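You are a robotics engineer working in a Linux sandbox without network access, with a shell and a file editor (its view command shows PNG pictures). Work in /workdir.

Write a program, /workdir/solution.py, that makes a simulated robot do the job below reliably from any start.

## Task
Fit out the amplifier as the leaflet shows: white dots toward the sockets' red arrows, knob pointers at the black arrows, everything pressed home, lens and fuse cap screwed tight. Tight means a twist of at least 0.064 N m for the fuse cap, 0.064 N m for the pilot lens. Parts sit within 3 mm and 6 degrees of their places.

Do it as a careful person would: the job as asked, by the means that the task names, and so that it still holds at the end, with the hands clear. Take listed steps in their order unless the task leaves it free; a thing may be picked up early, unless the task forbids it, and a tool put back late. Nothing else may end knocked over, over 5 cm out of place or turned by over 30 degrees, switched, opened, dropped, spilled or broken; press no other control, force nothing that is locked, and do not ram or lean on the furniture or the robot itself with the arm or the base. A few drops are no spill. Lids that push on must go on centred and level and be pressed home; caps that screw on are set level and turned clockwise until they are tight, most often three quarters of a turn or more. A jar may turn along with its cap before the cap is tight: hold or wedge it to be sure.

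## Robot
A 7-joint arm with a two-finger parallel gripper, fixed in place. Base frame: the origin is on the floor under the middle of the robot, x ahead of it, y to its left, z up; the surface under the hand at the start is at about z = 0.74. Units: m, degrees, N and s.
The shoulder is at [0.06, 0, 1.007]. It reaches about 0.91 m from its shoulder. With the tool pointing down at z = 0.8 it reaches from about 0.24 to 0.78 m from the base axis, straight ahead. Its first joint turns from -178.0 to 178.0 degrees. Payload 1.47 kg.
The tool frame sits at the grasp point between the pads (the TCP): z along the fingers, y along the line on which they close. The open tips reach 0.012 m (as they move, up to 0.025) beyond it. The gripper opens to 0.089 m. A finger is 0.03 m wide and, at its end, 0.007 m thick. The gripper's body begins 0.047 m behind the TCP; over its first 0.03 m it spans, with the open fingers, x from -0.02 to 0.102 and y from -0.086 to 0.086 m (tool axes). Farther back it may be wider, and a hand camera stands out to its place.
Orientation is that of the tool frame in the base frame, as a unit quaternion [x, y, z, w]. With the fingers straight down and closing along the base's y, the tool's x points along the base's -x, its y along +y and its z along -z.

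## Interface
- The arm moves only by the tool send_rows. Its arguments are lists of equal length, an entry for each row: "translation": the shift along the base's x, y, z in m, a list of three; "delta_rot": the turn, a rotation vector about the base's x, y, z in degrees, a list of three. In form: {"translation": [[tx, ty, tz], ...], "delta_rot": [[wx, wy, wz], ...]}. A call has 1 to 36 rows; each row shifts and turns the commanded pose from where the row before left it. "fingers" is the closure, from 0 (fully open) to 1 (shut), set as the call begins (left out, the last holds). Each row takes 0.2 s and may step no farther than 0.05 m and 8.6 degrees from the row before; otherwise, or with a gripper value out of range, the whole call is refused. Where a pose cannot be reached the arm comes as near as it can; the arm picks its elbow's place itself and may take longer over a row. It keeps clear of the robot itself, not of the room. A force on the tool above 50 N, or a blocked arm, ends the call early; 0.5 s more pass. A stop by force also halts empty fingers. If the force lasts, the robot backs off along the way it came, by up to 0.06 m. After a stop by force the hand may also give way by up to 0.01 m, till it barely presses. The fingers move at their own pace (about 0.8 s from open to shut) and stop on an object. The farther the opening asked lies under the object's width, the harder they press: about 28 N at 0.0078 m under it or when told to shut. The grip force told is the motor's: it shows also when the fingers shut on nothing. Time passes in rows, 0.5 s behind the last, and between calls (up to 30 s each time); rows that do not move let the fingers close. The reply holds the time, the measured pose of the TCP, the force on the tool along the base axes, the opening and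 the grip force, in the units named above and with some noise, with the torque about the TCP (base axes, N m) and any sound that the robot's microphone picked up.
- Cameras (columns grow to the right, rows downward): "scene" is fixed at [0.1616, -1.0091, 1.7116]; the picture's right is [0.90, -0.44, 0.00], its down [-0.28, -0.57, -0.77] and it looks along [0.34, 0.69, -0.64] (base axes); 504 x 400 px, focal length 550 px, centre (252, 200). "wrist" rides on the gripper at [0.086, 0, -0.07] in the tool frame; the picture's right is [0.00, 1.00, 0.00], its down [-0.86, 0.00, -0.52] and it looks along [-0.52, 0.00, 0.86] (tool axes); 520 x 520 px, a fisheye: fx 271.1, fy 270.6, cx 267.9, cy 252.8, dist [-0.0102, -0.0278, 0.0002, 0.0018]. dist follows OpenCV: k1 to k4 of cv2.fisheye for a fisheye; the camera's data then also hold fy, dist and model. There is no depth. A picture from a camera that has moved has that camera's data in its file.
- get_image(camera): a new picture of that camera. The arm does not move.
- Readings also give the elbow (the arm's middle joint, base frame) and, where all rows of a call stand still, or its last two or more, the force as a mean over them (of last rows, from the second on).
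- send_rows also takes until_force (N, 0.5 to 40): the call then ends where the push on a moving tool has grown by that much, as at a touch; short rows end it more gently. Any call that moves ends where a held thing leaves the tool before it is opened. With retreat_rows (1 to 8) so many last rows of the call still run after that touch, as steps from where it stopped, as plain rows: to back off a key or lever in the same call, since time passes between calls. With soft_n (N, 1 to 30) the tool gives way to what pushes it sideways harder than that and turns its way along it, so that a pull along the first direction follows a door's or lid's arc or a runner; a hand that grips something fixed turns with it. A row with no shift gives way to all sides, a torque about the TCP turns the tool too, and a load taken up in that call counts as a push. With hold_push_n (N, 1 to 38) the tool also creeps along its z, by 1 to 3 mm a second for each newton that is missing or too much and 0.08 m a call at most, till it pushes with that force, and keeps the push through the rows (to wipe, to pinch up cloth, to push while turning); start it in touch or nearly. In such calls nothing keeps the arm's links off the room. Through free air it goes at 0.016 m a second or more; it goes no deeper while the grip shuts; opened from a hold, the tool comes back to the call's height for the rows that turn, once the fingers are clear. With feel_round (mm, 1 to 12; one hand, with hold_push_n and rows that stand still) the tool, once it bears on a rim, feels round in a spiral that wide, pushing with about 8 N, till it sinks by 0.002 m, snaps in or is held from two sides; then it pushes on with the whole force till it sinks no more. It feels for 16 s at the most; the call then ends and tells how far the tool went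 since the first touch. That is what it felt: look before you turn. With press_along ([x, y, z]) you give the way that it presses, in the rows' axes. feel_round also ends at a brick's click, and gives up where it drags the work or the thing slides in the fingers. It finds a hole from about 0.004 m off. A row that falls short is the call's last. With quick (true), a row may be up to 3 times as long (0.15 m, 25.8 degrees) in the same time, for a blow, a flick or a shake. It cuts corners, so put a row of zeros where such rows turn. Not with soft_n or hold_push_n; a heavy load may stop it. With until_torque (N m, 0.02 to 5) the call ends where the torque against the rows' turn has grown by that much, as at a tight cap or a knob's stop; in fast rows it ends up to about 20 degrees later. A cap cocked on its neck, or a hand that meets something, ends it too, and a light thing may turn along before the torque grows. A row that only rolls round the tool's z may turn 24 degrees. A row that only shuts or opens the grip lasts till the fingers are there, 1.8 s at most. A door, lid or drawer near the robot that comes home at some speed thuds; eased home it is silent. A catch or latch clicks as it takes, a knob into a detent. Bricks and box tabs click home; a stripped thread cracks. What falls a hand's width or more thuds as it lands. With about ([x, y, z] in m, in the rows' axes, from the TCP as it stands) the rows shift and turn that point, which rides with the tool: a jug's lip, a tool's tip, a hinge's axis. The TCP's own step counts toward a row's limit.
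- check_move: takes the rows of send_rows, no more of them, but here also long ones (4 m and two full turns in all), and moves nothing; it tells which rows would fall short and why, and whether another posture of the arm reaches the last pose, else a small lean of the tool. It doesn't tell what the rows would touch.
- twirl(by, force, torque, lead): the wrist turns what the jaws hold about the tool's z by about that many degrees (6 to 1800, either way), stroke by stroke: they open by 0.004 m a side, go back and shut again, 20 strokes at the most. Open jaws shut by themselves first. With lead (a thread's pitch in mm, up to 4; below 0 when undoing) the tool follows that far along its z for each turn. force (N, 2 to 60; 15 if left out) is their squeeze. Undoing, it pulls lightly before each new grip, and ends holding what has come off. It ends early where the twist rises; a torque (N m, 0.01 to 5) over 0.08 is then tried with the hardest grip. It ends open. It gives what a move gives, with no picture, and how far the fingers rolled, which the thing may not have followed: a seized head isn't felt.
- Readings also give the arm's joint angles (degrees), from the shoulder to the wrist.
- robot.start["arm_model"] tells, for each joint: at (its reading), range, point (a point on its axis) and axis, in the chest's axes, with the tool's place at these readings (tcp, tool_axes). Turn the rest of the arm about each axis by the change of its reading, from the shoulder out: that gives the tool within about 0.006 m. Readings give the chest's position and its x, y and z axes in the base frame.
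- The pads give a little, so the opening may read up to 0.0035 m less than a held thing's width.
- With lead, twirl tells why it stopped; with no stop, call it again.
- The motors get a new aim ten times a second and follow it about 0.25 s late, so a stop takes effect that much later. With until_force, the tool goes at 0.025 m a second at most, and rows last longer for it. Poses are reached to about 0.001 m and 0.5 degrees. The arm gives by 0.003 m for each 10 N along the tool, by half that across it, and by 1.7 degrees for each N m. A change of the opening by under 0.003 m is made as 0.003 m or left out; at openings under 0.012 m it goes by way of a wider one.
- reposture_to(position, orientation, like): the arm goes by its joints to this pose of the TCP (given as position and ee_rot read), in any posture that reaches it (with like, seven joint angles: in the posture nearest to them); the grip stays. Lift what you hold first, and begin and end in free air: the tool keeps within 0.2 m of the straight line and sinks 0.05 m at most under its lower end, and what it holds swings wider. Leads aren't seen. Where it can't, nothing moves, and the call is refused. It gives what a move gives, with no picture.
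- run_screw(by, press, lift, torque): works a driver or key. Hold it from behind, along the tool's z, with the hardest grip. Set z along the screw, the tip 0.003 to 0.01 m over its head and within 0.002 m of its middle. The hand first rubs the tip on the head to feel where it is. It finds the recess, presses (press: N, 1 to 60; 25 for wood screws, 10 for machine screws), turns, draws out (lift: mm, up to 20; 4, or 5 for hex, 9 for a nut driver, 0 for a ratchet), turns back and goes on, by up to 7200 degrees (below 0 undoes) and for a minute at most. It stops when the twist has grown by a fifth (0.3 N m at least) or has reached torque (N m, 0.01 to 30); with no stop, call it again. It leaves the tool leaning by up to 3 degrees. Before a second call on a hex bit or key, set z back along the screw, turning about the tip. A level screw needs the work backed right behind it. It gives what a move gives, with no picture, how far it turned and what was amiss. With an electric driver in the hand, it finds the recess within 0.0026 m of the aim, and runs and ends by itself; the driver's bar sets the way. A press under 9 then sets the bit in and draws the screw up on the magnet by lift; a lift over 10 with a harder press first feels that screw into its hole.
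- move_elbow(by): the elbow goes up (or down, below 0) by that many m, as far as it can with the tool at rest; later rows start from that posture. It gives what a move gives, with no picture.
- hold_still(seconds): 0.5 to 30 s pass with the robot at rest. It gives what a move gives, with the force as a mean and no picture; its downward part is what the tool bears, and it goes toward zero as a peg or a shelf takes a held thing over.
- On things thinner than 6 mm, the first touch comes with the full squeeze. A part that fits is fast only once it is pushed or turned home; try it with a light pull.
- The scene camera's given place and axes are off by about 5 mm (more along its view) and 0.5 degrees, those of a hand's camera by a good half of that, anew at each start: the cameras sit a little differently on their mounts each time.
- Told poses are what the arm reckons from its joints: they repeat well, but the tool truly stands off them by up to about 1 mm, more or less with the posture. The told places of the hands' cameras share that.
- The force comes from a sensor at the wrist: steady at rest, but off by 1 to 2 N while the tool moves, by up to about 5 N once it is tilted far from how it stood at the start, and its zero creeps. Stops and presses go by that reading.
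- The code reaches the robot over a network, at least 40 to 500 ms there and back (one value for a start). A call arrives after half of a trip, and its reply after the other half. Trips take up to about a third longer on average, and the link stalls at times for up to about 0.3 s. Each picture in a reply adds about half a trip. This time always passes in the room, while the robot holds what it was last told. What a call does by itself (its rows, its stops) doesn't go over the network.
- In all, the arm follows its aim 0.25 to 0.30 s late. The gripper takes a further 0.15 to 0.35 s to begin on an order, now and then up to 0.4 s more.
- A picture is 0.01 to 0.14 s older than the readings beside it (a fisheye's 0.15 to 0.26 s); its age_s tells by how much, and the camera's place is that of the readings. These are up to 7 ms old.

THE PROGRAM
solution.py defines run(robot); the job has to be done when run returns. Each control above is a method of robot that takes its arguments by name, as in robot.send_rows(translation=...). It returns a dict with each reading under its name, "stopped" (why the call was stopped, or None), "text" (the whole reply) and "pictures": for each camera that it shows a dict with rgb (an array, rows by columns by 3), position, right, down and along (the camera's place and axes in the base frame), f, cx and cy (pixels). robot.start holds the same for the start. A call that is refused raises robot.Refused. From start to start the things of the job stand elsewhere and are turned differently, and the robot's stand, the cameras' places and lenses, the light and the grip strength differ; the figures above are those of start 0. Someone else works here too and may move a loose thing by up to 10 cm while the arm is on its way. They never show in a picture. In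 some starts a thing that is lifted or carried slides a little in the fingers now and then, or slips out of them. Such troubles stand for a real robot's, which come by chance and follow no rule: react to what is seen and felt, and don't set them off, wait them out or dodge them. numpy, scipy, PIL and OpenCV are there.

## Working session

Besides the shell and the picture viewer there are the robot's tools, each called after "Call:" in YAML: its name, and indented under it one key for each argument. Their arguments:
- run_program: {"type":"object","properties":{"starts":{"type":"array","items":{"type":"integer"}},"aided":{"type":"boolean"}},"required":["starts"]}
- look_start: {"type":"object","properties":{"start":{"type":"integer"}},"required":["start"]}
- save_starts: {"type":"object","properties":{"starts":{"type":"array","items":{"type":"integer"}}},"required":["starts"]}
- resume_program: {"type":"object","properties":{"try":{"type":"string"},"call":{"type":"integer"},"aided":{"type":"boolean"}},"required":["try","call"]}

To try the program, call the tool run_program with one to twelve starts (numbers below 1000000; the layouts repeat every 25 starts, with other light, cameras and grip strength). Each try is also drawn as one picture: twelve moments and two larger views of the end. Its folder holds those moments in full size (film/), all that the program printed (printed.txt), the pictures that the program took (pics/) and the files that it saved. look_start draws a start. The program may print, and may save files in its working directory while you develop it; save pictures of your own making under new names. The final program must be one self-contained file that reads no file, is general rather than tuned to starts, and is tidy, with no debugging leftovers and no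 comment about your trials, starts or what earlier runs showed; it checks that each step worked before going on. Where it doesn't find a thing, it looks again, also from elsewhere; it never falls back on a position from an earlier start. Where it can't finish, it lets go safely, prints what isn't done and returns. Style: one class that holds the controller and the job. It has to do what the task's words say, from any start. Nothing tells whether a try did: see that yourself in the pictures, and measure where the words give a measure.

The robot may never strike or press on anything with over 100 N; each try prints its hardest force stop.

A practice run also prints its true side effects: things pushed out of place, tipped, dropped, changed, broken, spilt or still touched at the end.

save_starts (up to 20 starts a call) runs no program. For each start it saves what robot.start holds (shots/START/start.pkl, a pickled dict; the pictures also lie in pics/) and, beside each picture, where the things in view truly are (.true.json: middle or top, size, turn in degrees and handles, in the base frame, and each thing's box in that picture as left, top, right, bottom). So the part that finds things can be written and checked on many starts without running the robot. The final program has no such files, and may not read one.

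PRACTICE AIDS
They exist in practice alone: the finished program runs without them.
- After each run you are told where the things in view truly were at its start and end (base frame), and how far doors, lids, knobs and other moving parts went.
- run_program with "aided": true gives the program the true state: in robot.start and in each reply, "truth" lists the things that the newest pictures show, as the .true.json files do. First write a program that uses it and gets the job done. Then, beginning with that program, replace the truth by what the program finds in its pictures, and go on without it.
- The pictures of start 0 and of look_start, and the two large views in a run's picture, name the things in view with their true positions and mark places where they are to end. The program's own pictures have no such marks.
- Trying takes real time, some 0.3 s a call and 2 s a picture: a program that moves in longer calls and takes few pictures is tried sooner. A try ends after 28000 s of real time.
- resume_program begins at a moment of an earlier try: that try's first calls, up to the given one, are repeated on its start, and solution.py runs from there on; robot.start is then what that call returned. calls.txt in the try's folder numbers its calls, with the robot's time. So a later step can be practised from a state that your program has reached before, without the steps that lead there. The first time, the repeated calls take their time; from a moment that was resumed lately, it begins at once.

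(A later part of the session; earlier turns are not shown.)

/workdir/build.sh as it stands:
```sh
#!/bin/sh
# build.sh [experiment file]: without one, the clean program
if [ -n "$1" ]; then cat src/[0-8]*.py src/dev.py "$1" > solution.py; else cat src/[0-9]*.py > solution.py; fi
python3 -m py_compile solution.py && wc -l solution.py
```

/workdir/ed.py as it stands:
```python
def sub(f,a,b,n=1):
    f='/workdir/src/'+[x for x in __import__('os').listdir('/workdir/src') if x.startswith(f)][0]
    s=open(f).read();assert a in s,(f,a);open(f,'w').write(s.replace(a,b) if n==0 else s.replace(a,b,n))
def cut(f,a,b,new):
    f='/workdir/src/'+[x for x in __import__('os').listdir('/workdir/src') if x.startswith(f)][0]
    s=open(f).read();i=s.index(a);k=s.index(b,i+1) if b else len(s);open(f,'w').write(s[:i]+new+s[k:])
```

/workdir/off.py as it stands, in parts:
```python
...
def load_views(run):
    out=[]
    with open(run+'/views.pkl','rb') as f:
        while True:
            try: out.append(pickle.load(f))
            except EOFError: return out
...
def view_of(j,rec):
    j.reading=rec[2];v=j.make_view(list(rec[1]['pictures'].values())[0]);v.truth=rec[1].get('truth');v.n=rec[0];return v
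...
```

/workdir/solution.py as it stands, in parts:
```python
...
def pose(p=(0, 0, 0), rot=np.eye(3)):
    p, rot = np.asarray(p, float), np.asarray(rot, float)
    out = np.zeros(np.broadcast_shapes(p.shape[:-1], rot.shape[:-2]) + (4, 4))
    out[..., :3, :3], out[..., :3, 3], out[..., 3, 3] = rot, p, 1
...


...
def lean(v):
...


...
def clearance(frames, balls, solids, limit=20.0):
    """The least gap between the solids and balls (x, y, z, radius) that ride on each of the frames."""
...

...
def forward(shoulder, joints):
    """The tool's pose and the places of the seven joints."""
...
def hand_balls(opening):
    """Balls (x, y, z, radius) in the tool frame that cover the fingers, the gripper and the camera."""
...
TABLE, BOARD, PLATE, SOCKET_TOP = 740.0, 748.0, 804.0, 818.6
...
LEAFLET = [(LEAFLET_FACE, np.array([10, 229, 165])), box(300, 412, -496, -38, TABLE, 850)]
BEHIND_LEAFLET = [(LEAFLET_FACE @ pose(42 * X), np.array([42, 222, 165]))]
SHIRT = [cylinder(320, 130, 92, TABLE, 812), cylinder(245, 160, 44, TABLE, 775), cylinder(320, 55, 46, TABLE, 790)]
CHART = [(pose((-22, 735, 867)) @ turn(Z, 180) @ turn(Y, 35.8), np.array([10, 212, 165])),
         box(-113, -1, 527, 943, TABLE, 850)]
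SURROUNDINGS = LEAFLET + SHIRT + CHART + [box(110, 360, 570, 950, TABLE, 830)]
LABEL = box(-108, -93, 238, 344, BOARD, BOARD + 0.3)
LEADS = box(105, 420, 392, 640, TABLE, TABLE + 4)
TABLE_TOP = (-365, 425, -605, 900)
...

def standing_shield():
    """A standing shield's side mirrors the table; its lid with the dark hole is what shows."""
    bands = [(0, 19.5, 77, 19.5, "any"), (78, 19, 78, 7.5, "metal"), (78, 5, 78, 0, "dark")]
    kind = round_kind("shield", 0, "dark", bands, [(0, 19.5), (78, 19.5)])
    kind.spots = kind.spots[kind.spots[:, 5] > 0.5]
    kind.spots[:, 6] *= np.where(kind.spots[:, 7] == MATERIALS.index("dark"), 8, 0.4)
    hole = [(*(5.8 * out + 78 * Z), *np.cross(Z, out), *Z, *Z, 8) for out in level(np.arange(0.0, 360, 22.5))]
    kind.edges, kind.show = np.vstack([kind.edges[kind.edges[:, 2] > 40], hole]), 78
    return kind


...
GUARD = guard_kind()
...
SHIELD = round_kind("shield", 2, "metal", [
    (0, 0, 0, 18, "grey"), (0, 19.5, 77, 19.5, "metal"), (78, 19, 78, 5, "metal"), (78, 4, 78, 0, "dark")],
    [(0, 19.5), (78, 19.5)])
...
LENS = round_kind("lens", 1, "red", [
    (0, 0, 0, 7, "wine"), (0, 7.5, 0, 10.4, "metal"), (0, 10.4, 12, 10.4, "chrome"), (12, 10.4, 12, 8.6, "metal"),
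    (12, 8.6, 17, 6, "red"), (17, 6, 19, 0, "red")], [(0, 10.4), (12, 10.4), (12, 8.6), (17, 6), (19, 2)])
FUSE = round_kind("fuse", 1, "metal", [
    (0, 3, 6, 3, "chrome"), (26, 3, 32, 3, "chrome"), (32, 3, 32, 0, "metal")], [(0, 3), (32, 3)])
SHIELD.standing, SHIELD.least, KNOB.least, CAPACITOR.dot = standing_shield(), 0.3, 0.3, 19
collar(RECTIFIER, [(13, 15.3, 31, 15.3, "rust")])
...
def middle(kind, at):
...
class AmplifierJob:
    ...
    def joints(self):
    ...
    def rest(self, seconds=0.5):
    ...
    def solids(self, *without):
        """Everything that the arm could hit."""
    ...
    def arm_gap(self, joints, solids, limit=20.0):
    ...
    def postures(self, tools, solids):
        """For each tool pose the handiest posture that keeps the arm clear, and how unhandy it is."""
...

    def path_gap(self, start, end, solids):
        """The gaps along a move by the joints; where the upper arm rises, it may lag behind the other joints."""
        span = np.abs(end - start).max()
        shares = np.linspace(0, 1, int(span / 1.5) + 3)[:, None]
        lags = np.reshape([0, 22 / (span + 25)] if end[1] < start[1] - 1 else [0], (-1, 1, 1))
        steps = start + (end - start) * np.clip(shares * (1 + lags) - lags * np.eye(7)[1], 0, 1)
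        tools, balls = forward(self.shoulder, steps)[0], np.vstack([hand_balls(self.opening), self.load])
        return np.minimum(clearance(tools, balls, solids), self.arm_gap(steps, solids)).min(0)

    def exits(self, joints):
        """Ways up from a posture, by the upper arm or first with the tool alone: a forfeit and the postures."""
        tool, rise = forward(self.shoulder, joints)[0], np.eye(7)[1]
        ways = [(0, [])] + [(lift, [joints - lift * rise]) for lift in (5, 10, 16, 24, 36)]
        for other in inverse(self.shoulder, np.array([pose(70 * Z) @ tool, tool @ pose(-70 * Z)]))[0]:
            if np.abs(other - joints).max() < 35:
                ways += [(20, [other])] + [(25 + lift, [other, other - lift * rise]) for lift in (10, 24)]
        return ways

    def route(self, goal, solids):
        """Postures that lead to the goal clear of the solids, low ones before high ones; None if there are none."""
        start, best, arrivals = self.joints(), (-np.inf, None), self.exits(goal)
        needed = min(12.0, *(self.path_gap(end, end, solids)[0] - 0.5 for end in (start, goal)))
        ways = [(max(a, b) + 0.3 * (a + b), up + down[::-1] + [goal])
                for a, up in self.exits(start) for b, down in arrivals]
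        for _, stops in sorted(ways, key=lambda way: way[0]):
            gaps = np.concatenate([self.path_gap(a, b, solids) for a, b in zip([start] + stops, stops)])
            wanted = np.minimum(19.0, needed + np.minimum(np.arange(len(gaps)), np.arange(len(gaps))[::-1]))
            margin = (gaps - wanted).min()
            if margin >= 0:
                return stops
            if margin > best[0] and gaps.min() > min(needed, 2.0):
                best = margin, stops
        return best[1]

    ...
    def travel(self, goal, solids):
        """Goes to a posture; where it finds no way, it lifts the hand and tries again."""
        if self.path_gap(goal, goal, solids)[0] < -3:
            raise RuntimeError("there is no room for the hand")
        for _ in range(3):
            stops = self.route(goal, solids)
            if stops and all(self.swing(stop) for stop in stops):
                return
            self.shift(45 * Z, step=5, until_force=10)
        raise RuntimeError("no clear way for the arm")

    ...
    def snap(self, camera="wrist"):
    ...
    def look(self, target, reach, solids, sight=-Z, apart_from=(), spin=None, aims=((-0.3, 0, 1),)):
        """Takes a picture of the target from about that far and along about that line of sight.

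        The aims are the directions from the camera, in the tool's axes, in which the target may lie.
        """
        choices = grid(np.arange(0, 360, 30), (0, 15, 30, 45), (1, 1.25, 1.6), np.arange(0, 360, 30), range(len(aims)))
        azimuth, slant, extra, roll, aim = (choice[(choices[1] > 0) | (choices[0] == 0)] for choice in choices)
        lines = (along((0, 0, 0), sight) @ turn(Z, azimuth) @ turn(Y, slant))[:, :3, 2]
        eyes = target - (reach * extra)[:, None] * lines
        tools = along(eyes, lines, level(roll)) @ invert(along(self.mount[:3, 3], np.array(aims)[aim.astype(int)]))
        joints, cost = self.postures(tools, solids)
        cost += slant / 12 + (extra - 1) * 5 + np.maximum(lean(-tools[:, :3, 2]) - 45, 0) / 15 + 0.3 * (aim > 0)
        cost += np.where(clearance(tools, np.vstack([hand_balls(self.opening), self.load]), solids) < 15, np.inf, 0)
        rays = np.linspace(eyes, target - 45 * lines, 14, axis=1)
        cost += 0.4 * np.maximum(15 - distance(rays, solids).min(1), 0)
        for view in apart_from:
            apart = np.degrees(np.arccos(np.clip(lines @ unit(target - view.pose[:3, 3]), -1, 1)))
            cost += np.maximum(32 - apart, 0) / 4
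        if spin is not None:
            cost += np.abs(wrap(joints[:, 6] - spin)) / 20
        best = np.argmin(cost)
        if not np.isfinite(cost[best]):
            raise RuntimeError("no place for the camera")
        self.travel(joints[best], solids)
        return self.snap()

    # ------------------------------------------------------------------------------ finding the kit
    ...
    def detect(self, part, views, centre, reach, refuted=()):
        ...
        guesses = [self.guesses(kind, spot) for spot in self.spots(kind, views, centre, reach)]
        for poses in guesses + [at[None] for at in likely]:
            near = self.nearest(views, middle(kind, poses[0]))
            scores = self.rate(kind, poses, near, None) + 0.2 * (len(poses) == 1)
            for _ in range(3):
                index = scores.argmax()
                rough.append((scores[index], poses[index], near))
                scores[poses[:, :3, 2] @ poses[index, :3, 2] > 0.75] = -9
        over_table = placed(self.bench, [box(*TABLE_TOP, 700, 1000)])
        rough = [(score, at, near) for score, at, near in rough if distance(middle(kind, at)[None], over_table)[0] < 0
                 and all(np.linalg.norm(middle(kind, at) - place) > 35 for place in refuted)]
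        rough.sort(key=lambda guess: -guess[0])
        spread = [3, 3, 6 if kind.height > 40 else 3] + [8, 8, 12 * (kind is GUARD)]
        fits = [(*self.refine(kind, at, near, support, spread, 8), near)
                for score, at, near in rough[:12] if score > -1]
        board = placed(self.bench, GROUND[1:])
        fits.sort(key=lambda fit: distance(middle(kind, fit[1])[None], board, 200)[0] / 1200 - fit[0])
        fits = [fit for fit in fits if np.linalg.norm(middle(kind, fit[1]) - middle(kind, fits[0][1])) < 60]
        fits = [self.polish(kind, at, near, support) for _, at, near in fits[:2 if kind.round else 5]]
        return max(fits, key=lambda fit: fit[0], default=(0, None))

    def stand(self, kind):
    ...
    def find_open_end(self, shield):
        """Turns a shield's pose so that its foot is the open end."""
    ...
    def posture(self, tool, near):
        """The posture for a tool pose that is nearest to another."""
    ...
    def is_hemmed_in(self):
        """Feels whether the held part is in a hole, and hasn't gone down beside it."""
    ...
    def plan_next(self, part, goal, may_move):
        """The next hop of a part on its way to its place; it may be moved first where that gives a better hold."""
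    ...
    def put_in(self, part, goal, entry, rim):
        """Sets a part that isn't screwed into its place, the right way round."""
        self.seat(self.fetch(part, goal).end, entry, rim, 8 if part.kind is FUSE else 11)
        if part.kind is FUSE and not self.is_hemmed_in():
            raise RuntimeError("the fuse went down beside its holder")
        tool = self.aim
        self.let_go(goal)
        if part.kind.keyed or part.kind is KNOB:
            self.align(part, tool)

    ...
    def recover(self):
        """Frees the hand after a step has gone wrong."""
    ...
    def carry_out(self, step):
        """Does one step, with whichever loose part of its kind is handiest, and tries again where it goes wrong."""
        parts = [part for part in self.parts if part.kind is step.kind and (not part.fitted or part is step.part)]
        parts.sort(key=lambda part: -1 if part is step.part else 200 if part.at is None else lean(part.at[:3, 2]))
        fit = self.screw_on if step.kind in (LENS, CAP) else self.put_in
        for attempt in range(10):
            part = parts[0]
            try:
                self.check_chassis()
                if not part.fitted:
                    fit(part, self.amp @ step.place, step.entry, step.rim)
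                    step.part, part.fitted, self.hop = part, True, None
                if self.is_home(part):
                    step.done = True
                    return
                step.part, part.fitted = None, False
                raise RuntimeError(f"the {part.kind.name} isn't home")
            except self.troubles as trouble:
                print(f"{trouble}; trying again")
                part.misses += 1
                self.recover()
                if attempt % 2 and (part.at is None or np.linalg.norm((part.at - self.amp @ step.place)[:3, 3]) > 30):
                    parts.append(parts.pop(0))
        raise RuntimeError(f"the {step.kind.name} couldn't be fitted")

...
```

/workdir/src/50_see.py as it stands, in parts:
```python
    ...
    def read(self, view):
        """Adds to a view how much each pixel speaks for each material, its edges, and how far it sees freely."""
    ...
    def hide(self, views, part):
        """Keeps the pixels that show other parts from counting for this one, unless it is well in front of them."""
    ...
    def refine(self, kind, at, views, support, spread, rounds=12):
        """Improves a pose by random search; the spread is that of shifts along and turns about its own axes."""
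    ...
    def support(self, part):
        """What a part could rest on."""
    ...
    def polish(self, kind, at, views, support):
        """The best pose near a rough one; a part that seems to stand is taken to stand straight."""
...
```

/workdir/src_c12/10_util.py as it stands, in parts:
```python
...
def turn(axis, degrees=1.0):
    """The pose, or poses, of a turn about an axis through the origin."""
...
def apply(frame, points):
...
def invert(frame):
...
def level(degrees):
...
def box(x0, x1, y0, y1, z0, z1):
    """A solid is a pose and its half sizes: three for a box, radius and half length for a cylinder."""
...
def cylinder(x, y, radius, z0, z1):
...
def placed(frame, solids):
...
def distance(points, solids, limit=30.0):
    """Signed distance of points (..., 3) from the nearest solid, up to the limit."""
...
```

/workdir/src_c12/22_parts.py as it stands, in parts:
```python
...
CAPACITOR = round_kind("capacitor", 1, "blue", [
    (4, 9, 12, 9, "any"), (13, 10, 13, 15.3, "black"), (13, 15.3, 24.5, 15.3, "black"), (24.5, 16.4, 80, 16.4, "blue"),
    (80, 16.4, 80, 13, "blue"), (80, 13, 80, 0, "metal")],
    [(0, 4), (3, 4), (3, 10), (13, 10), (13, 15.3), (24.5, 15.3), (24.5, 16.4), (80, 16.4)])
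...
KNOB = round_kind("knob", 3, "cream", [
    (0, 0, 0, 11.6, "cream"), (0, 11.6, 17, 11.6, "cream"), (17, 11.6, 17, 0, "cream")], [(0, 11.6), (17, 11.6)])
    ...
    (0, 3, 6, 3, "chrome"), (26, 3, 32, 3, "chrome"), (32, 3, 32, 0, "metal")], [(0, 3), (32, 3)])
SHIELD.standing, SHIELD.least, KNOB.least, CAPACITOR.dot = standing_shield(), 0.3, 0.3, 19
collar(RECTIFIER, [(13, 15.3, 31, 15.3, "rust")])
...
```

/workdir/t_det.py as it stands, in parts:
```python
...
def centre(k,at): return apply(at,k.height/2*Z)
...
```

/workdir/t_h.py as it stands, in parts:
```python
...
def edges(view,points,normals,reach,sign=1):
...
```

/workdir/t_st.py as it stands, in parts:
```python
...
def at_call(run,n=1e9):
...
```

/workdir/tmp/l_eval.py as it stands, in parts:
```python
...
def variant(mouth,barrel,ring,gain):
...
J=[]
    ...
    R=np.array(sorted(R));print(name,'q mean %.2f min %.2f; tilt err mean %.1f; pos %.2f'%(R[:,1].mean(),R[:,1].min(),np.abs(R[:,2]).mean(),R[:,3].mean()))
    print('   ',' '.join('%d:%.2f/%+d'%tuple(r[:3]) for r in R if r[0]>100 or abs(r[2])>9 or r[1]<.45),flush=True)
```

```bash
cd /workdir && cat > tmp/e1.py <<'EOF'
import sys; sys.path.insert(0,'/workdir')
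from ed import *
sub('22','''def standing_shield():''','''def hole_edges(radius, height, normal, length):
    """The edges of a hole in an end of a round part."""
    return [(*(radius * out + height * Z), *np.cross(Z, out), *normal, *normal, length)
            for out in level(np.arange(0.0, 360, 22.5))]


def standing_shield():''')
sub('22','''    hole = [(*(5.8 * out + 78 * Z), *np.cross(Z, out), *Z, *Z, 8) for out in level(np.arange(0.0, 360, 22.5))]
    kind.edges, kind.show = np.vstack([kind.edges[kind.edges[:, 2] > 40], hole]), 78
''','''    kind.edges, kind.show = np.vstack([kind.edges[kind.edges[:, 2] > 40], hole_edges(5.8, 78, Z, 8)]), 78
''')
sub('22','''SHIELD.standing, SHIELD.least,''','''LENS.edges = np.vstack([LENS.edges, hole_edges(7.3, 0, -Z, 4)])
SHIELD.standing, SHIELD.least,''')
# no part lies inside the clutter
sub('50','''        over_table = placed(self.bench, [box(*TABLE_TOP, 700, 1000)])
        rough = [(score, at, near) for score, at, near in rough if distance(middle(kind, at)[None], over_table)[0] < 0
                 and all(np.linalg.norm(middle(kind, at) - place) > 35 for place in refuted)]
''','''        rough = [(score, at, near) for score, at, near in rough if self.may_lie_at(middle(kind, at))
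                 and all(np.linalg.norm(middle(kind, at) - place) > 35 for place in refuted)]
''')
sub('50','''        return max(fits, key=lambda fit: fit[0], default=(0, None))
''','''        fits = [(score, at) for score, at in fits if self.may_lie_at(middle(kind, at))]
        return max(fits, key=lambda fit: fit[0], default=(0, None))

    def may_lie_at(self, centre):
        """A part lies over the table, and not within the clutter, whose prints and folds can look like parts."""
        place = apply(invert(self.bench), centre[None])
        return distance(place, [box(*TABLE_TOP, 700, 1000)])[0] < 0 < distance(place, CLUTTER)[0]
''')
sub('20','''cylinder(320, 55, 46, TABLE, 790)]''','''cylinder(320, 55, 52, TABLE, 790)]''')
sub('20','''SURROUNDINGS = LEAFLET + SHIRT + CHART + [box(110, 360, 570, 950, TABLE, 830)]
''','''CLUTTER = SHIRT + CHART + [box(110, 360, 570, 950, TABLE, 830)]
SURROUNDINGS = LEAFLET + CLUTTER
''')
# look: another place for the camera where there is no way to the best one
sub('40','''        best = np.argmin(cost)
        if not np.isfinite(cost[best]):
            raise RuntimeError("no place for the camera")
        self.travel(joints[best], solids)
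        return self.snap()
''','''        places = []
        while len(places) < 4 and np.isfinite(cost).any():
            places.append(joints[cost.argmin()])
            cost[np.abs(joints - places[-1]).max(1) < 25] = np.inf
        if not places:
            raise RuntimeError("no place for the camera")
        self.travel(next((place for place in places if self.route(place, solids)), places[0]), solids)
        return self.snap()
''')
cut('30','    def path_gap(','        tools, balls = forward','''    def path_gap(self, start, end, solids):
        """The gaps along a move by the joints; those that lift the upper arm or the forearm may lag behind the rest."""
        span = np.abs(end - start).max()
        shares = np.linspace(0, 1, int(span / 1.5) + 3)[:, None]
        late = np.unique((end < start - 1) * np.array([[0] * 7, np.eye(7)[1], np.eye(7)[1] + np.eye(7)[3]]), axis=0)
        lags = 22 / (span + 25) * late[:, None]
        steps = start + (end - start) * np.clip(shares * (1 + lags.max(2, keepdims=True)) - lags, 0, 1)
''')
sub('80','''        if part.kind is FUSE and not self.is_hemmed_in():''','''        if part.kind in (SHIELD, GUARD) and "pop" in self.heard:
            raise RuntimeError(f"something popped loose, and the {part.kind.name} would cover it")
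        if part.kind is FUSE and not self.is_hemmed_in():''')
sub('80','''                self.recover()
                if attempt % 2''','''                self.recover()
                if "pop" in self.heard:
                    return
                if attempt % 2''')
sub('80','''        """Does one step, with whichever loose part of its kind is handiest, and tries again where it goes wrong."""
''','''        """Does one step, with whichever loose part of its kind is handiest, and tries again where it goes wrong.

        It breaks off where something was heard to pop loose, as earlier steps then come first.
        """
''')
EOF
python tmp/e1.py; sh build.sh; python lint.py | grep -v "unused local"; awk 'length>120' solution.py; PYTHONPATH=.:$PYTHONPATH python tmp/n6.py | head -6; grep -n "def apply" -A8 src/10_util.py; grep -n "def placed" -A4 src/10_util.py
```

```text
2159 solution.py
unused globals ['run']
unused methods ['__init__', 'work'] attrs []
long lines []
[-225.5 -223.9  849.3]
[-78.3   6.5  -0.  146.2  92.8  69.7  29.1]
[ 20.  20.  20.  20.  20.  20.  20.  20.  20.  20.  20.  18.  17.  17.  15.  12.   8.   5.   1.  -1.  -2.  -3.  -4.  -5.  -7.  -8.  -9.  -7.  -4.  -2.   1.   4.   6.   9.  12.  15.  17.  18.  14.
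  10.   6.   2.  -2.  -4.  -7.  -9. -12. -14. -14. -15. -14. -10.  -5.  -4.  -4.  -4.  -5.  -2.  -3.  -4.  -3.  -4.  -4.  -2.  -0.   2.   4.   7.  10.  13.  15.  18.  20.  20.  20.  20.  20.  20.
  20.  20.  20.  20.  20.  20.  20.  20.  20.  20.  20.  20.  20.  20.  20.  20.  20.  20.  20.  20.  20.  20.  20.  20.  20.  20.  20.]
plain (np.float64(26.33595085144043), np.float64(69.0724105834961))
30:def apply(frame, points):
31-    points = np.asarray(points, float)
32-    if points.ndim == 1:
33-        return frame[..., :3, :3] @ points + frame[..., :3, 3]
34-    return points @ np.swapaxes(frame[..., :3, :3], -1, -2) + frame[..., None, :3, 3]
35-
36-
37-def invert(frame):
38-    rot = np.swapaxes(frame[..., :3, :3], -1, -2)
72:def placed(frame, solids):
73-    return [(frame @ at, half) for at, half in solids]
74-
75-
76-def distance(points, solids, limit=30.0):
```

```bash
cd /workdir && cat > tmp/e1.py <<'EOF'
import sys; sys.path.insert(0,'/workdir')
from ed import *
cut('30','    def path_gap(','    def exits(','''    def gap(self, joints, solids):
        """The room that the arm, the hand and its load have in each of the postures."""
        tools, balls = forward(self.shoulder, joints)[0], np.vstack([hand_balls(self.opening), self.load])
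        return np.minimum(clearance(tools, balls, solids), self.arm_gap(joints, solids))

    def path_gaps(self, start, end, solids):
        """The gaps along a move by the joints: if they keep pace, if a rising upper arm lags, if the forearm does too."""
        span = np.abs(end - start).max()
        shares, lags = np.linspace(0, 1, int(span / 1.5) + 3)[:, None], np.zeros((3, 1, 7))
        lags[1:, 0, 1], lags[2, 0, 3] = 22 / (span + 25), min(22 / (span + 25), 0.15)
        lags, which = np.unique(lags * (end < start - 1), axis=0, return_inverse=True)
        steps = start + (end - start) * np.clip(shares * (1 + lags.max(2, keepdims=True)) - lags, 0, 1)
        return self.gap(steps, solids)[which.ravel()]

''')
sub('30','''        needed = min(12.0, *(self.path_gap(end, end, solids)[0] - 0.5 for end in (start, goal)))
''','''        needed = min(12.0, self.gap(np.array([start, goal]), solids).min() - 0.5)
''')
sub('30','''            gaps = np.concatenate([self.path_gap(a, b, solids) for a, b in zip([start] + stops, stops)])
            wanted = np.minimum(19.0, needed + np.minimum(np.arange(len(gaps)), np.arange(len(gaps))[::-1]))
            margin = (gaps - wanted).min()
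''','''            gaps = np.hstack([self.path_gaps(a, b, solids) for a, b in zip([start] + stops, stops)])
            count = np.arange(gaps.shape[1])
            margin = (gaps - np.minimum(19.0, needed + np.minimum(count, count[::-1]))).min()
''')
sub('30','and gaps.min() > min(needed, 2.0)','and gaps[:2].min() > min(needed, 2.0)')
sub('30','self.path_gap(goal, goal, solids)[0] < -3','self.gap(goal[None], solids)[0] < -3')
EOF
python tmp/e1.py; grep -n "path_gap" src/*.py; sh build.sh; python lint.py | grep -v "unused local"; awk 'length>120' solution.py
cat > tmp/n9.py <<'EOF'
from t_st import *
run='runs/038_start198'
j=at_call(run,1365)
for n,o,last in load_views(run):
    if n<=1365: L=last
    if n<=648: L0=last
j.reading=dict(L);j.opening=60;j.aim=j.tool()
p=[q for q in j.parts if q.kind is GUARD][0]
goal=j.amp@[s for s in j.steps() if s.kind is GUARD][0].place
hop=j.plan_next(p,goal,True)
tool=hop.start@hop.hold
j.in_hand=invert(hop.hold);p.at=None
j.load=np.c_[apply(j.in_hand,GUARD.skin),np.full(len(GUARD.skin),2.0)]
q0=j.posture(pose(40*Z)@tool,np.array([-84,11,-3,146,86,74,24.]))
j.reading['joint angles']=q0;j.opening=44
t=time.time();print(np.round(j.route(np.array([-31,22,1,90,13,76,-124.]),j.solids())),time.time()-t)
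j=at_call(run,648);j.reading=dict(L0);j.opening=46.7;j.aim=j.tool()
def travel(goal,solids):
    print('goal',goal.round(),np.round(j.route(goal,solids)),time.time()-t);raise SystemExit
j.travel=travel;t=time.time()
j.find_open_end([q for q in j.parts if q.kind is SHIELD and q.at is not None and lean(q.at[:3,2])<5][0])
EOF
PYTHONPATH=.:$PYTHONPATH python tmp/n9.py
(python t_res2.py 0 '038_*' '036_*' > tmp/r0.txt 2>&1 &  python t_res2.py 1 '038_*' '036_*' > tmp/r1.txt 2>&1; wait); cat tmp/r0.txt tmp/r1.txt | cut -c1-260
```

```text
src/30_control.py:116:    def path_gaps(self, start, end, solids):
src/30_control.py:141:            gaps = np.hstack([self.path_gaps(a, b, solids) for a, b in zip([start] + stops, stops)])
2163 solution.py
unused globals ['run']
unused methods ['__init__', 'work'] attrs []
long lines []
        """The gaps along a move by the joints: if they keep pace, if a rising upper arm lags, if the forearm does too."""
[[ -78.  -10.   -0.  146.   93.   70.   29.]
 [ -31.    6.    1.   90.   13.   76. -124.]
 [ -31.   22.    1.   90.   13.   76. -124.]] 0.3326125144958496
goal [ 63.   5.   0. 128. -22.  50. 107.] [[ 30.  14.   0. 112.  35.  66. 106.]
 [ 63.   0.   0. 128. -22.  50. 107.]
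 [ 63.   5.   0. 128. -22.  50. 107.]] 1.5028977394104004
036_start125 dq+0.01 knob 0.78>0.78 shield 0.79>0.78 bare 154>154 [] ['lens e4 t0/27 q0.78']
036_start127 dq+0.01 knob 0.51>0.51 shield 0.80>0.80 bare 167>170 ['knob e438 t121/0 q0.67'] []
036_start129 dq+0.02 knob 0.48>0.47 shield 0.87>0.87 bare 148>151 ['knob e4 t93/0 q0.83'] ['knob e4 t93/0 q0.83']
036_start137 dq-0.00 knob 0.81>0.80 shield 0.82>0.82 bare 150>150 ['knob e3 t16/0 q0.87'] ['shiel e1 t97/82 q0.88', 'knob e2 t16/0 q0.84', 'knob e4 t96/0 q0.83']
036_start142 dq-0.00 knob 0.73>0.73 shield 0.79>0.77 bare 147>147 ['recti e7 t76/87 q0.65'] ['recti e7 t76/87 q0.65', 'knob e5 t106/0 q0.73']
036_start146 dq+0.00 knob 0.81>0.81 shield 0.72>0.71 bare 148>148 [] []
038_start177 dq+0.01 knob 0.57>0.57 shield 0.79>0.79 bare 170>170 [] []
038_start180 dq+0.01 knob 0.58>0.58 shield 0.55>0.55 bare 146>146 ['pream e3 t82/92 q0.84'] ['pream e3 t82/92 q0.84', 'shiel e23 t90/90 q0.55']
038_start184 dq+0.02 knob 0.75>0.75 shield 0.84>0.84 bare 145>145 [] ['lens e3 t153/166 q0.89']
038_start186 dq+0.00 knob 0.77>0.77 shield 0.71>0.71 bare 155>155 [] ['power e5 t82/91 q0.54']
038_start190 dq+0.00 knob 0.47>0.47 shield 0.76>0.76 bare 142>142 [] ['knob e3 t90/0 q0.68']
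038_start198 dq+0.00 knob 0.74>0.74 shield 0.66>0.66 bare 154>154 ['pream e4 t80/93 q0.79', 'shiel e3 t97/81 q0.66'] ['pream e4 t80/93 q0.79', 'shiel e3 t97/81 q0.66', 'knob e5 t0/27 q0.74']
036_start126 dq-0.00 knob 0.56>0.56 shield 0.79>0.77 bare 144>144 ['shiel e3 t99/80 q0.82'] ['shiel e2 t99/80 q0.81', 'shiel e6 t97/80 q0.77']
036_start128 dq+0.01 knob 0.82>0.82 shield 0.77>0.77 bare 156>156 ['shiel e15 t90/90 q0.87', 'knob e4 t100/0 q0.84'] ['shiel e15 t90/90 q0.87', 'knob e4 t100/0 q0.84', 'lens e1 t23/32 q0.80']
036_start136 dq-0.00 knob 0.65>0.63 shield 0.83>0.82 bare 144>144 [] ['knob e5 t74/0 q0.83']
036_start140 dq-0.00 knob 0.54>0.54 shield 0.77>0.75 bare 143>143 [] []
036_start144 dq+0.01 knob 0.78>0.78 shield 0.75>0.75 bare 140>140 ['knob e3 t91/0 q0.79'] ['knob e3 t91/0 q0.79', 'lens e2 t155/0 q0.60']
036_start171 dq+0.00 knob 0.81>0.81 shield 0.78>0.77 bare 147>148 [] []
038_start178 dq+0.00 knob 0.85>0.85 shield 0.84>0.84 bare 155>155 ['shiel e13 t90/90 q0.89'] ['shiel e13 t90/90 q0.89', 'knob e4 t93/0 q0.85']
038_start182 dq+0.00 knob 0.79>0.79 shield 0.78>0.78 bare 150>150 [] []
038_start185 dq+0.01 knob 0.76>0.76 shield 0.69>0.69 bare 153>153 ['knob e6 t116/0 q0.83', 'knob e4 t83/0 q0.76'] ['knob e6 t116/0 q0.83', 'knob e4 t83/0 q0.76', 'lens e4 t0/27 q0.77']
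038_start189 dq+0.00 knob 0.76>0.76 shield 0.71>0.71 bare 165>165 ['recti e5 t77/86 q0.72'] ['recti e5 t78/86 q0.72', 'shiel e1 t82/100 q0.71']
038_start194 dq+0.01 knob 0.84>0.84 shield 0.78>0.78 bare 144>144 [] ['lens e3 t152/0 q0.58']
038_start199 dq+0.00 knob 0.71>0.71 shield 0.79>0.79 bare 158>158 [] []
```

```bash
cd /workdir && sed -i 's/\[::5\]//' tmp/l_collect.py && PYTHONPATH=.:$PYTHONPATH python tmp/l_collect.py | tail -1 && sed -i "s/if r\[0\]>100 or abs(r\[2\])>9 or r\[1\]<.45/if r[0]>100 or abs(r[2])>28 or r[1]<.5/" tmp/l_eval.py && (PYTHONPATH=.:$PYTHONPATH python tmp/l_eval.py wine,chrome,4,0 > tmp/o1.txt &  PYTHONPATH=.:$PYTHONPATH python tmp/l_eval.py wine,chrome,2.5,0 > tmp/o2.txt; wait); cat tmp/o1.txt tmp/o2.txt
```

```text
109
wine,chrome,4,0 q mean 0.68 min 0.34; tilt err mean 5.8; pos 1.39
    0:0.34/+12 0:0.60/+151 0:0.68/+151 139:0.42/-60 139:0.50/-8 139:0.50/+39 139:0.54/-16 139:0.63/-8 139:0.64/-6 166:0.56/-11 166:0.72/-2 180:0.83/-4
wine,chrome,2.5,0 q mean 0.67 min 0.34; tilt err mean 2.8; pos 1.42
    0:0.34/+12 139:0.40/-60 139:0.48/-8 139:0.50/+7 139:0.52/-16 139:0.54/+39 139:0.60/+0 166:0.50/+2 166:0.69/-2 180:0.81/-1
```

```bash
cd /workdir && cat > tmp/l_m.py <<'EOF'
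exec(open('tmp/l_eval.py').read().split("for name in sys.argv")[0])
R={}
for j,o in J[int(sys.argv[1])::2]:
    p=[q for q in j.parts if q.kind is LENS][0];V=[view_of(j,x) for x in o['recs']]
    c=1000*np.array(o['truth']['centre']);sup=j.support(p);j.hide(V,p);t=o['truth']['tilt']
    if 12<t<120: continue
    for ring in (0,1.5,2.5):
        variant('wine','chrome',ring,0)
        up=j.polish(LENS,pose(c-9.5*Z),V,sup)[0]
        dn=max(j.refine(LENS,pose(c)@turn(Z,a)@turn(Y,155)@pose(-9.5*Z),V,sup,[2,2,2,8,8,0],14)[0] for a in (0,120,240))
        R.setdefault((t>90,ring),[]).append(round(float(up-dn),2))
for k in sorted(R): print(k,sorted(R[k])[:12],np.mean(R[k]).round(2))
EOF
(PYTHONPATH=.:$PYTHONPATH python tmp/l_m.py 0 > tmp/o1.txt &  PYTHONPATH=.:$PYTHONPATH python tmp/l_m.py 1 > tmp/o2.txt; wait); cat tmp/o1.txt tmp/o2.txt
```

```text
(False, 0) [0.06, 0.08, 0.12, 0.15, 0.15, 0.17, 0.18, 0.18, 0.18, 0.19, 0.2, 0.21] 0.27
(False, 1.5) [0.02, 0.06, 0.07, 0.09, 0.09, 0.1, 0.13, 0.13, 0.13, 0.14, 0.15, 0.15] 0.21
(False, 2.5) [-0.02, 0.03, 0.05, 0.06, 0.06, 0.07, 0.09, 0.09, 0.09, 0.11, 0.11, 0.11] 0.18
(True, 0) [-0.37, -0.34, -0.3, -0.2] -0.3
(True, 1.5) [-0.42, -0.38, -0.32, -0.22] -0.34
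(True, 2.5) [-0.46, -0.4, -0.3, -0.23] -0.35
(False, 0) [0.09, 0.1, 0.12, 0.13, 0.16, 0.16, 0.19, 0.2, 0.2, 0.21, 0.23, 0.24] 0.27
(False, 1.5) [0.02, 0.03, 0.06, 0.08, 0.1, 0.1, 0.12, 0.13, 0.14, 0.14, 0.16, 0.16] 0.2
(False, 2.5) [-0.02, -0.01, 0.03, 0.04, 0.06, 0.07, 0.08, 0.1, 0.1, 0.11, 0.12, 0.13] 0.16
(True, 0) [-0.42, -0.34, -0.32, -0.29, -0.27] -0.33
(True, 1.5) [-0.43, -0.37, -0.37, -0.34, -0.29] -0.36
(True, 2.5) [-0.47, -0.4, -0.39, -0.37, -0.31] -0.39
```

```bash
cd /workdir && cp src_c12/22_parts.py src/22_parts.py && cat > tmp/e1.py <<'EOF'
import sys; sys.path.insert(0,'/workdir')
from ed import *
sub('22','SHIELD.standing, SHIELD.least, KNOB.least, CAPACITOR.dot = standing_shield(), 0.3, 0.3, 19',
 'SHIELD.standing, CAPACITOR.dot = standing_shield(), 19\nSHIELD.least, KNOB.least, LENS.least = 0.3, 0.3, 0.32')
sub('30','''"""The gaps along a move by the joints: if they keep pace, if a rising upper arm lags, if the forearm does too."""''',
'''"""The gaps along a move by the joints: if all keep pace, if a rising upper arm lags, and the forearm too."""''')
EOF
python tmp/e1.py; sh build.sh; python lint.py | grep -v "unused local"; awk 'length>120' solution.py
for s in 177 178 189 190; do echo == $s; grep -nE "^!|heard: (pop|crash|thud|crack)|left the tool" runs/038_start$s/log.txt | head -8| cut -c1-170; done; sh r.sh 038_start177 480 482 XXX 200 | head -3; grep -B3 -A3 "no clear way" runs/038_start178/log.txt | grep -v "pic" | head -30 | cut -c1-170
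```

```text
2158 solution.py
unused globals ['run']
unused methods ['__init__', 'work'] attrs []
long lines []
== 177
538:   #482 t828 swing K[ -24. -259.  874.] q[-30  21  -1 111  31  35 -32] dq0 ['stopped: the held thing left the tool; the commanded pose is now the measured one']
539:! travel a move was stopped: the held thing left the tool; the commanded pose is now the measured one
540:! lower a move was stopped: the held thing left the tool; the commanded pose is now the measured one
541:! put_in a move was stopped: the held thing left the tool; the commanded pose is now the measured one
608:! seat the power valve didn't go into its place
609:! put_in the power valve didn't go into its place
690:! seat the power valve didn't go into its place
691:! put_in the power valve didn't go into its place
== 178
908:   #814 t1448 swing K[-198.  488.  859.] q[ 58  26   1 106 -40  78 139] dq24 ['stopped: the held thing left the tool; the commanded pose is now the measured one']
909:! travel a move was stopped: the held thing left the tool; the commanded pose is now the measured one
910:! lower a move was stopped: the held thing left the tool; the commanded pose is now the measured one
911:! put_in a move was stopped: the held thing left the tool; the commanded pose is now the measured one
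946:! travel no clear way for the arm
947:! take no clear way for the arm
948:! put_in no clear way for the arm
== 189
134:! seat the rectifier didn't go into its place
135:! put_in the rectifier didn't go into its place
262:   #236 t427 send_ K[ 52.1 277.4 808.9] F[ 0.5 -0.2  0.5] w23.1/0 {'until_force': 15} ['stopped in row 7: the held thing left the tool; the commanded pose is now the 
264:! take the capacitor slipped out of the fingers
265:! put_in the capacitor slipped out of the fingers
== 190
59:   #64 t132 send_ K[175.2  12.6 822.9] F[0.5 0.6 0.4] w26.8/0 {'until_force': 15} ['stopped in row 8: the held thing left the tool; the commanded pose is now the measu
61:! take the rectifier slipped out of the fingers
62:! put_in the rectifier slipped out of the fingers
289:! seat the capacitor touched too early
290:! put_in the capacitor touched too early
 #480 t824 K[ -35.6 -252.6 781.9] F[-0.2 -0.3 0.5] w30.7/24 g 
 #481 t826 K[ -35.7 -252.2 821.9] F[ 0.1 0. -0.1] w30.7/24 u15 
 #482 t828 swing K[ -24. -259. 874.] q[-30 21 -1 111 31 35 -32] dq0 ['stopped: the held thing left the tool; the commanded pose is now the measured one']
   #845 t1495 send_ K[-84.6 402.2 876.4] F[-1.   1.1  0.2] w47.3/0 {'until_force': 10} 
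   #846 t1499 send_ K[-84.9 402.2 921.9] F[-0.9  1.2  0.5] w47.3/0 {'until_force': 10} 
   #847 t1503 send_ K[-84.3 402.4 966.9] F[-0.8  1.1  0.3] w47.3/0 {'until_force': 10} 
! travel no clear way for the arm
! take no clear way for the arm
! put_in no clear way for the arm
> recover call 847
   #849 t1506 send_ K[-84.7 402.5 996.5] F[-1.2  0.6  0.8] w47.3/0 {'until_force': 15} 
   #850 t1509 swing K[ -2.  32. 927.] q[ -8  33  -2  78  -9  83 142] dq2 
```

```bash
cd /workdir && cat src/10_util.py && sed -n 1,52p src/24_holds.py && grep -n -i -E "trial|start [0-9]|layout|run [0-9]|debug|truth|pickle|open\(" solution.py
```

```text
# ---------------------------------------------------------------------------------- geometry

def unit(v):
    v = np.asarray(v, float)
    return v / (np.linalg.norm(v, axis=-1, keepdims=True) + 1e-12)


def pose(p=(0, 0, 0), rot=np.eye(3)):
    p, rot = np.asarray(p, float), np.asarray(rot, float)
    out = np.zeros(np.broadcast_shapes(p.shape[:-1], rot.shape[:-2]) + (4, 4))
    out[..., :3, :3], out[..., :3, 3], out[..., 3, 3] = rot, p, 1
    return out


def turn(axis, degrees=1.0):
    """The pose, or poses, of a turn about an axis through the origin."""
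    vector = np.asarray(axis, float) * np.asarray(degrees, float)[..., None]
    rot = Rotation.from_rotvec(vector.reshape(-1, 3), degrees=True).as_matrix()
    return pose(rot=rot.reshape(vector.shape + (3,)))


def along(p, axis, side=X):
    """The pose at p with its z along the axis and its x as near to the side as can be."""
    z = unit(axis)
    y = unit(np.cross(z, np.asarray(side) + 1e-6 * np.array([1, 2, 3])))
    return pose(p, np.stack(np.broadcast_arrays(np.cross(y, z), y, z), -1))


def apply(frame, points):
    points = np.asarray(points, float)
    if points.ndim == 1:
        return frame[..., :3, :3] @ points + frame[..., :3, 3]
    return points @ np.swapaxes(frame[..., :3, :3], -1, -2) + frame[..., None, :3, 3]


def invert(frame):
    rot = np.swapaxes(frame[..., :3, :3], -1, -2)
    return pose(-(rot @ frame[..., :3, 3:])[..., 0], rot)


def heading(v):
    return np.degrees(np.arctan2(v[..., 1], v[..., 0]))


def level(degrees):
    a = np.radians(degrees)
    return np.stack([np.cos(a), np.sin(a), np.zeros_like(a)], -1)


def lean(v):
    return np.degrees(np.arccos(np.clip(unit(v)[..., 2], -1, 1)))


def wrap(degrees):
    return (degrees + 180) % 360 - 180


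def grid(*axes):
    return [a.ravel() for a in np.meshgrid(*[np.asarray(a, float) for a in axes], indexing="ij")]


def box(x0, x1, y0, y1, z0, z1):
    """A solid is a pose and its half sizes: three for a box, radius and half length for a cylinder."""
    return pose(((x0 + x1) / 2, (y0 + y1) / 2, (z0 + z1) / 2)), np.array([x1 - x0, y1 - y0, z1 - z0]) / 2


def cylinder(x, y, radius, z0, z1):
    return pose((x, y, (z0 + z1) / 2)), np.array([radius, (z1 - z0) / 2])


def placed(frame, solids):
    return [(frame @ at, half) for at, half in solids]


def distance(points, solids, limit=30.0):
    """Signed distance of points (..., 3) from the nearest solid, up to the limit."""
    flat = points.reshape(-1, 3).astype(np.float32)
    out = np.full(len(flat), limit, np.float32)
    low, high = flat.min(0, initial=np.inf), flat.max(0, initial=-np.inf)
    for at, half in solids:
        reach = np.abs(at[:3, :3]) @ (half if len(half) == 3 else half[[0, 0, 1]]) + limit
        a, b = at[:3, 3] - reach, at[:3, 3] + reach
        if (a > high).any() or (b < low).any():
            continue
        near = np.flatnonzero((flat[:, 2] < b[2]) & (flat[:, 0] > a[0]) & (flat[:, 0] < b[0])
                              & (flat[:, 1] > a[1]) & (flat[:, 1] < b[1]))
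        local = ((flat[near] - at[:3, 3]) @ at[:3, :3]).T
        if len(half) == 2:
            local = np.stack([np.hypot(local[0], local[1]), local[2]])
        over = np.abs(local) - half[:, None]
        gap = np.sqrt((np.maximum(over, 0) ** 2).sum(0)) + np.minimum(over.max(0), 0)
        out[near] = np.minimum(out[near], gap)
    return out.reshape(points.shape[:-1])


def clearance(frames, balls, solids, limit=20.0):
    """The least gap between the solids and balls (x, y, z, radius) that ride on each of the frames."""
    gaps = distance(apply(frames, balls[:, :3]), solids, limit + balls[:, 3].max()) - balls[:, 3]
    return np.minimum(gaps.min(-1), limit)


# ---------------------------------------------------------------------------------- the arm

LINKS = np.array([[0, 0, 0], [0, 0, 293], [52.5, 0, 0], [-77.5, 0, 342.5], [0, 0, 0], [-76, 0, 97], [0, 0, 149.8]])
JOINT_LOW = np.array([-170, -110, -170, 29, -168, -90, -168])
JOINT_HIGH = np.array([170, 112, 170, 175, 168, 160, 168])
HALF_TURN = turn(Z, 180)


def forward(shoulder, joints):
    """The tool's pose and the places of the seven joints."""
    frame, places = pose(shoulder), []
    for i, link in enumerate(LINKS):
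        frame = frame @ turn(Y if i % 2 else Z, joints[..., i])
        places.append(frame[..., :3, 3])
        frame = frame @ pose(link)
    return frame @ HALF_TURN, np.stack(places, -2)


def arm_plane(shoulder, tools, roll):
    """For given angles of the last joint: the first, second and fourth joint and the wrist's axis."""
    c, s = np.cos(roll)[..., None], np.sin(roll)[..., None]
    x, y, z, p = (tools[..., :3, i] for i in range(4))
    wrist = p - shoulder - (LINKS[5, 2] + LINKS[6, 2]) * z - LINKS[5, 0] * (s * y - c * x)
    upper, fore = 1j * LINKS[2, 0] + LINKS[1, 2], 1j * LINKS[3, 0] + LINKS[3, 2]
    goal = 1j * np.hypot(wrist[..., 0], wrist[..., 1]) + wrist[..., 2]
    bend = (abs(goal) ** 2 - abs(upper) ** 2 - abs(fore) ** 2) / (2 * abs(upper) * abs(fore))
    elbow = np.arccos(np.clip(bend, -1, 1)) + np.angle(upper / fore)
    pitch = np.angle(goal / (upper + fore * np.exp(1j * elbow)))
    swing = np.arctan2(wrist[..., 1], wrist[..., 0])
    axis = -s * x - c * y
    ahead = axis[..., 0] * np.cos(swing) + axis[..., 1] * np.sin(swing)
    return swing, pitch, elbow, axis, ahead * np.sin(pitch + elbow) + axis[..., 2] * np.cos(pitch + elbow)


def inverse(shoulder, tools):
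    """All postures with the elbow up that reach the tool poses, and the pose that each belongs to."""
    rolls = np.radians(np.linspace(JOINT_LOW[6], JOINT_HIGH[6], 29))
    skew = arm_plane(shoulder, tools[:, None], rolls)[4]
    which, step = np.nonzero(skew[:, :-1] * skew[:, 1:] <= 0)
    tools, low, high, sign = tools[which], rolls[step], rolls[step + 1], np.sign(skew[which, step])
    for _ in range(12):
        roll = (low + high) / 2
        swing, pitch, elbow, axis, skew = arm_plane(shoulder, tools, roll)
        low, high = np.where(skew * sign > 0, roll, low), np.where(skew * sign > 0, high, roll)
    fore = (turn(Z, np.degrees(swing)) @ turn(Y, np.degrees(pitch + elbow)))[:, :3, :3]
    axis, z = np.einsum("nij,ni->nj", fore, axis), np.einsum("nij,ni->nj", fore, tools[:, :3, 2])
    twist = np.arctan2(-axis[:, 0], axis[:, 1])
    nod = np.arctan2(z[:, 0] * np.cos(twist) + z[:, 1] * np.sin(twist), z[:, 2])
    joints = np.degrees(np.stack([swing, pitch, 0 * swing, elbow, twist, nod, roll], -1))
    good = ((joints > JOINT_LOW) & (joints < JOINT_HIGH)).all(1) & (np.abs(joints[:, 5]) > 14)
    return joints[good], which[good]


def arm_balls(places):
    """Centres and radii of balls that cover the arm from its elbow to its flange."""
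    fore = [places[..., 3, :] + t * (places[..., 5, :] - places[..., 3, :]) for t in np.linspace(0, 1, 6)]
    wrist = [places[..., 5, :] + t * (places[..., 6, :] - places[..., 5, :]) for t in (0.3, 0.6)]
    return np.stack(fore + wrist, -2), np.array([85, 90, 85, 80, 80, 80, 75, 60])


def fingertips(opening):
    """How far the tips reach beyond the grasp point."""
    return np.sqrt(55 ** 2 - (opening / 2 - 9) ** 2) - 30.3


def hand_balls(opening):
    """Balls (x, y, z, radius) in the tool frame that cover the fingers, the gripper and the camera."""
    inner, tip = opening / 2, fingertips(opening)
    crank = np.arcsin((inner - 9) / 55) + 0.42
    finger = [(x, inner + 3.5, tip - back, 3.5) for x in (-12, -4, 4, 12) for back in (3, 10)]
    finger += [(x, inner + 3.5, tip - back, 3.5) for x in (-12, 12) for back in (17, 24, 32)]
    finger += [(x, inner + 7.5, tip - back, 6.5) for x in (-3, 3) for back in (15, 25, 35)]
    finger += [(x, inner + 10, tip - 44, 8) for x in (-8, 8)]
    finger += [(0, inner + 18, tip - 49, 10), (0, inner + 26, tip - 59, 10)]
    finger += [(0, 35 + length * np.sin(crank), length * np.cos(crank) - 90.7, 9.5) for length in (22, 36, 50)]
    body = [(x, y, -56, 11) for x in (-14, 14) for y in (-39, -20, 0, 20, 39)]
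    body += [(0, y, z, r) for y in (-28, 0, 28) for z, r in ((-74, 27), (-97, 30))]
    body += [(0, y, -122, 36) for y in (-12, 12)] + [(0, 0, -150, 43), (0, 0, -178, 56), (0, -44, -158, 12)]
    body += [(x, y, z, 11) for x, z in ((-33, -88), (-46, -88), (-46, -106)) for y in (-8, 8)]
    body += [(90, 0, -80, 22), (68, 0, -105, 12), (52, 0, -120, 12)]
    return np.array(finger + [(x, -y, z, r) for x, y, z, r in finger] + body)


# ---------------------------------------------------------------------------------- pictures

def project(view, points):
    """Pixel columns and rows of points in a view."""
    local = (points - view.pose[:3, 3]) @ view.pose[:3, :3]
    x, y, z = local[..., 0], local[..., 1], local[..., 2]
    if view.dist is None:
        scale = 1 / np.maximum(z, 1e-3)
    else:
        r = np.hypot(x, y) + 1e-9
        t = np.minimum(np.arctan2(r, z), 1.6)
        k, t2 = view.dist, t * t
        scale = t * (1 + t2 * (k[0] + t2 * (k[1] + t2 * (k[2] + t2 * k[3])))) / r
    return np.stack([view.fx * x * scale + view.cx, view.fy * y * scale + view.cy], -1)


def sample(image, pixels):
    """An image's values at pixels (..., 2); zero outside of it."""
    count = pixels.size // 2
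    flat = np.zeros((-(-count // 1024) * 1024, 2), np.float32)
    flat[:count] = pixels.reshape(-1, 2)
    values = cv2.remap(image, flat.reshape(-1, 1024, 2), None, cv2.INTER_LINEAR)
    return values.reshape(len(flat), -1)[:count].reshape(pixels.shape[:-1] + image.shape[2:])


def plan_view(frame, half_x, half_y, step):
    """A raster of points in a frame's x-y plane, with rows along x and columns along y."""
    x, y = np.meshgrid(np.arange(-half_x, half_x + 1e-6, step), np.arange(-half_y, half_y + 1e-6, step), indexing="ij")
    return apply(frame, np.stack([x, y, 0 * x], -1))


def pixel_rays(view, step):
    """The directions in which every step-th pixel of a view looks."""
    rows, columns = np.mgrid[:view.rgb.shape[0]:step, :view.rgb.shape[1]:step] + (step - 1) / 2
    x, y = (columns - view.cx) / view.fx, (rows - view.cy) / view.fy
    r = np.hypot(x, y) + 1e-9
    t = np.arctan(r) if view.dist is None else r
    for _ in range(0 if view.dist is None else 5):
        t = r / (1 + np.polyval([*view.dist[::-1], 0], t * t))
    return np.stack([x / r * np.sin(t), y / r * np.sin(t), np.cos(t)], -1) @ view.pose[:3, :3].T


def enlarge(image, view):
    """An image brought to the size of a view's picture."""
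    return cv2.resize(image, view.rgb.shape[1::-1], interpolation=cv2.INTER_NEAREST)


def cast(origin, rays, solids):
    """How far each ray goes till it meets a solid, and which one that is."""
    flat = rays.reshape(-1, 3).astype(np.float32)
    depth, which = np.full(len(flat), 5000, np.float32), np.full(len(flat), -1)
    for index, (at, half) in enumerate(solids):
        offset, size = at[:3, 3] - origin, np.linalg.norm(half)
        span = np.linalg.norm(offset)
        near = np.flatnonzero(flat @ offset >= (np.sqrt(span ** 2 - size ** 2) if span > size else -span))
        o, d = -offset @ at[:3, :3], flat[near] @ at[:3, :3] + 1e-9
        faces = 3 if len(half) == 3 else 1
        walls = [(side * half[-faces:] - o[-faces:]) / d[:, -faces:] for side in (-1, 1)]
        enter, leave = np.minimum(*walls).max(1), np.maximum(*walls).min(1)
        if len(half) == 2:
            a, b = (d[:, :2] ** 2).sum(1), d[:, :2] @ o[:2]
            root = np.sqrt(np.maximum(b * b - a * (o[:2] @ o[:2] - half[0] ** 2), 0))
            enter, leave = np.maximum(enter, (-b - root) / a), np.minimum(leave, (root - b) / a)
        hit = (enter < leave) & (enter > 0) & (enter < depth[near])
        depth[near[hit]], which[near[hit]] = enter[hit], index
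    return depth.reshape(rays.shape[:-1]), which.reshape(rays.shape[:-1])



def upturned(kind, at):
    """The pose of a part that lies in the same place with its ends swapped."""
    return at @ pose(kind.height * Z) @ turn(X, 180)


# ---------------------------------------------------------------------------------- ways to hold the parts

def find_holds(kind, width, opening, frame, marks, enough, anchors, pitches, pads):
    """Tool poses in a part's frame that close the fingers along a frame's y, their widths and their forfeits.

    The marks in that frame's x-z plane are where the pads can bear; so many of them are enough for a firm hold.
    An anchor comes to lie on the pads so far aside of their middle and so deep behind their tips.
    """
    anchor, pitch, flip, pad = grid(range(len(anchors)), pitches, (0, 180), range(len(pads)))
    corner = np.where(np.sin(np.radians(2 * pitch + 1)) * (90 - flip) > 0, 1, -1)
    side, depth = np.array(pads)[pad.astype(int)].T
    tip = fingertips(width)
    tools = (pose(np.array(anchors)[anchor.astype(int)]) @ turn(Y, 180 + pitch) @ turn(Z, flip)
             @ pose(np.stack([-corner * side, 0 * side, depth - tip], -1)))
    x, _, z = np.moveaxis(apply(invert(tools), marks), -1, 0)
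    bearing = np.clip(np.min([15 - np.abs(x), tip - z - width / 25, z - tip + 36], 0) / min(4, width / 4), 0, 1)
    firm = bearing.sum(1) / enough
    tools = frame @ tools
    lever = np.linalg.norm(apply(tools, (0, 0, tip - 10)) - 0.55 * kind.height * Z, axis=1)
    forfeits = (4 * np.maximum(1 - firm, 0) + lever / 70 + np.abs(side) / 25 + np.maximum(5 - depth, 0) * (width > 10)
                + 2 * np.maximum(-clearance(tools, hand_balls(width), kind.solids) - 0.8, 0))
    edge = np.array([(x, y * (width / 2 + 0.6), tip, 0) for x in range(-15, 16, 3) for y in (-1, 1)])
    ahead, behind = (clearance(tools @ pose(reach * Z), edge, kind.solids) < 0 for reach in (2.5, -3))
    forfeits += 3 * (ahead & ~behind)  # the tips reach out as they shut, and would jam on a shoulder there
    keep = (firm > 0.55) & (clearance(tools, hand_balls(opening), kind.solids) > 1) & (
        (side == 0) | (pitch % 90 > 0) | ((pitch == 0) & (kind in (CAP, LENS))))
    return tools[keep], np.full(keep.sum(), width), forfeits[keep]


def grips(opening, rolls, *found):
    """A set of holds, how far the fingers open for them, and the turns of the part that leave it as it is."""
    holds, widths, forfeits = (np.concatenate(column) for column in zip(*found))
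    return SimpleNamespace(opening=opening, rolls=rolls, holds=holds, widths=widths, forfeits=forfeits)


def resting(kind, turns):
    """The poses in which a part, turned so, rests on a floor with its middle over the origin."""
    poses = turns @ pose(-kind.height / 2 * Z)
    return pose(-apply(poses, kind.skin)[..., 2].min(-1)[..., None] * Z) @ poses


def set_handling(kind, width, barrel, anchors, tilt):
    """Adds to a round kind the poses in which it lies and the ways to hold it.

    The usual holds are firm ones on its barrel. The spare ones get it out of tight places: they are shallow,
2115:    def reopen(self, steps):
2146:                    self.reopen(steps)
```

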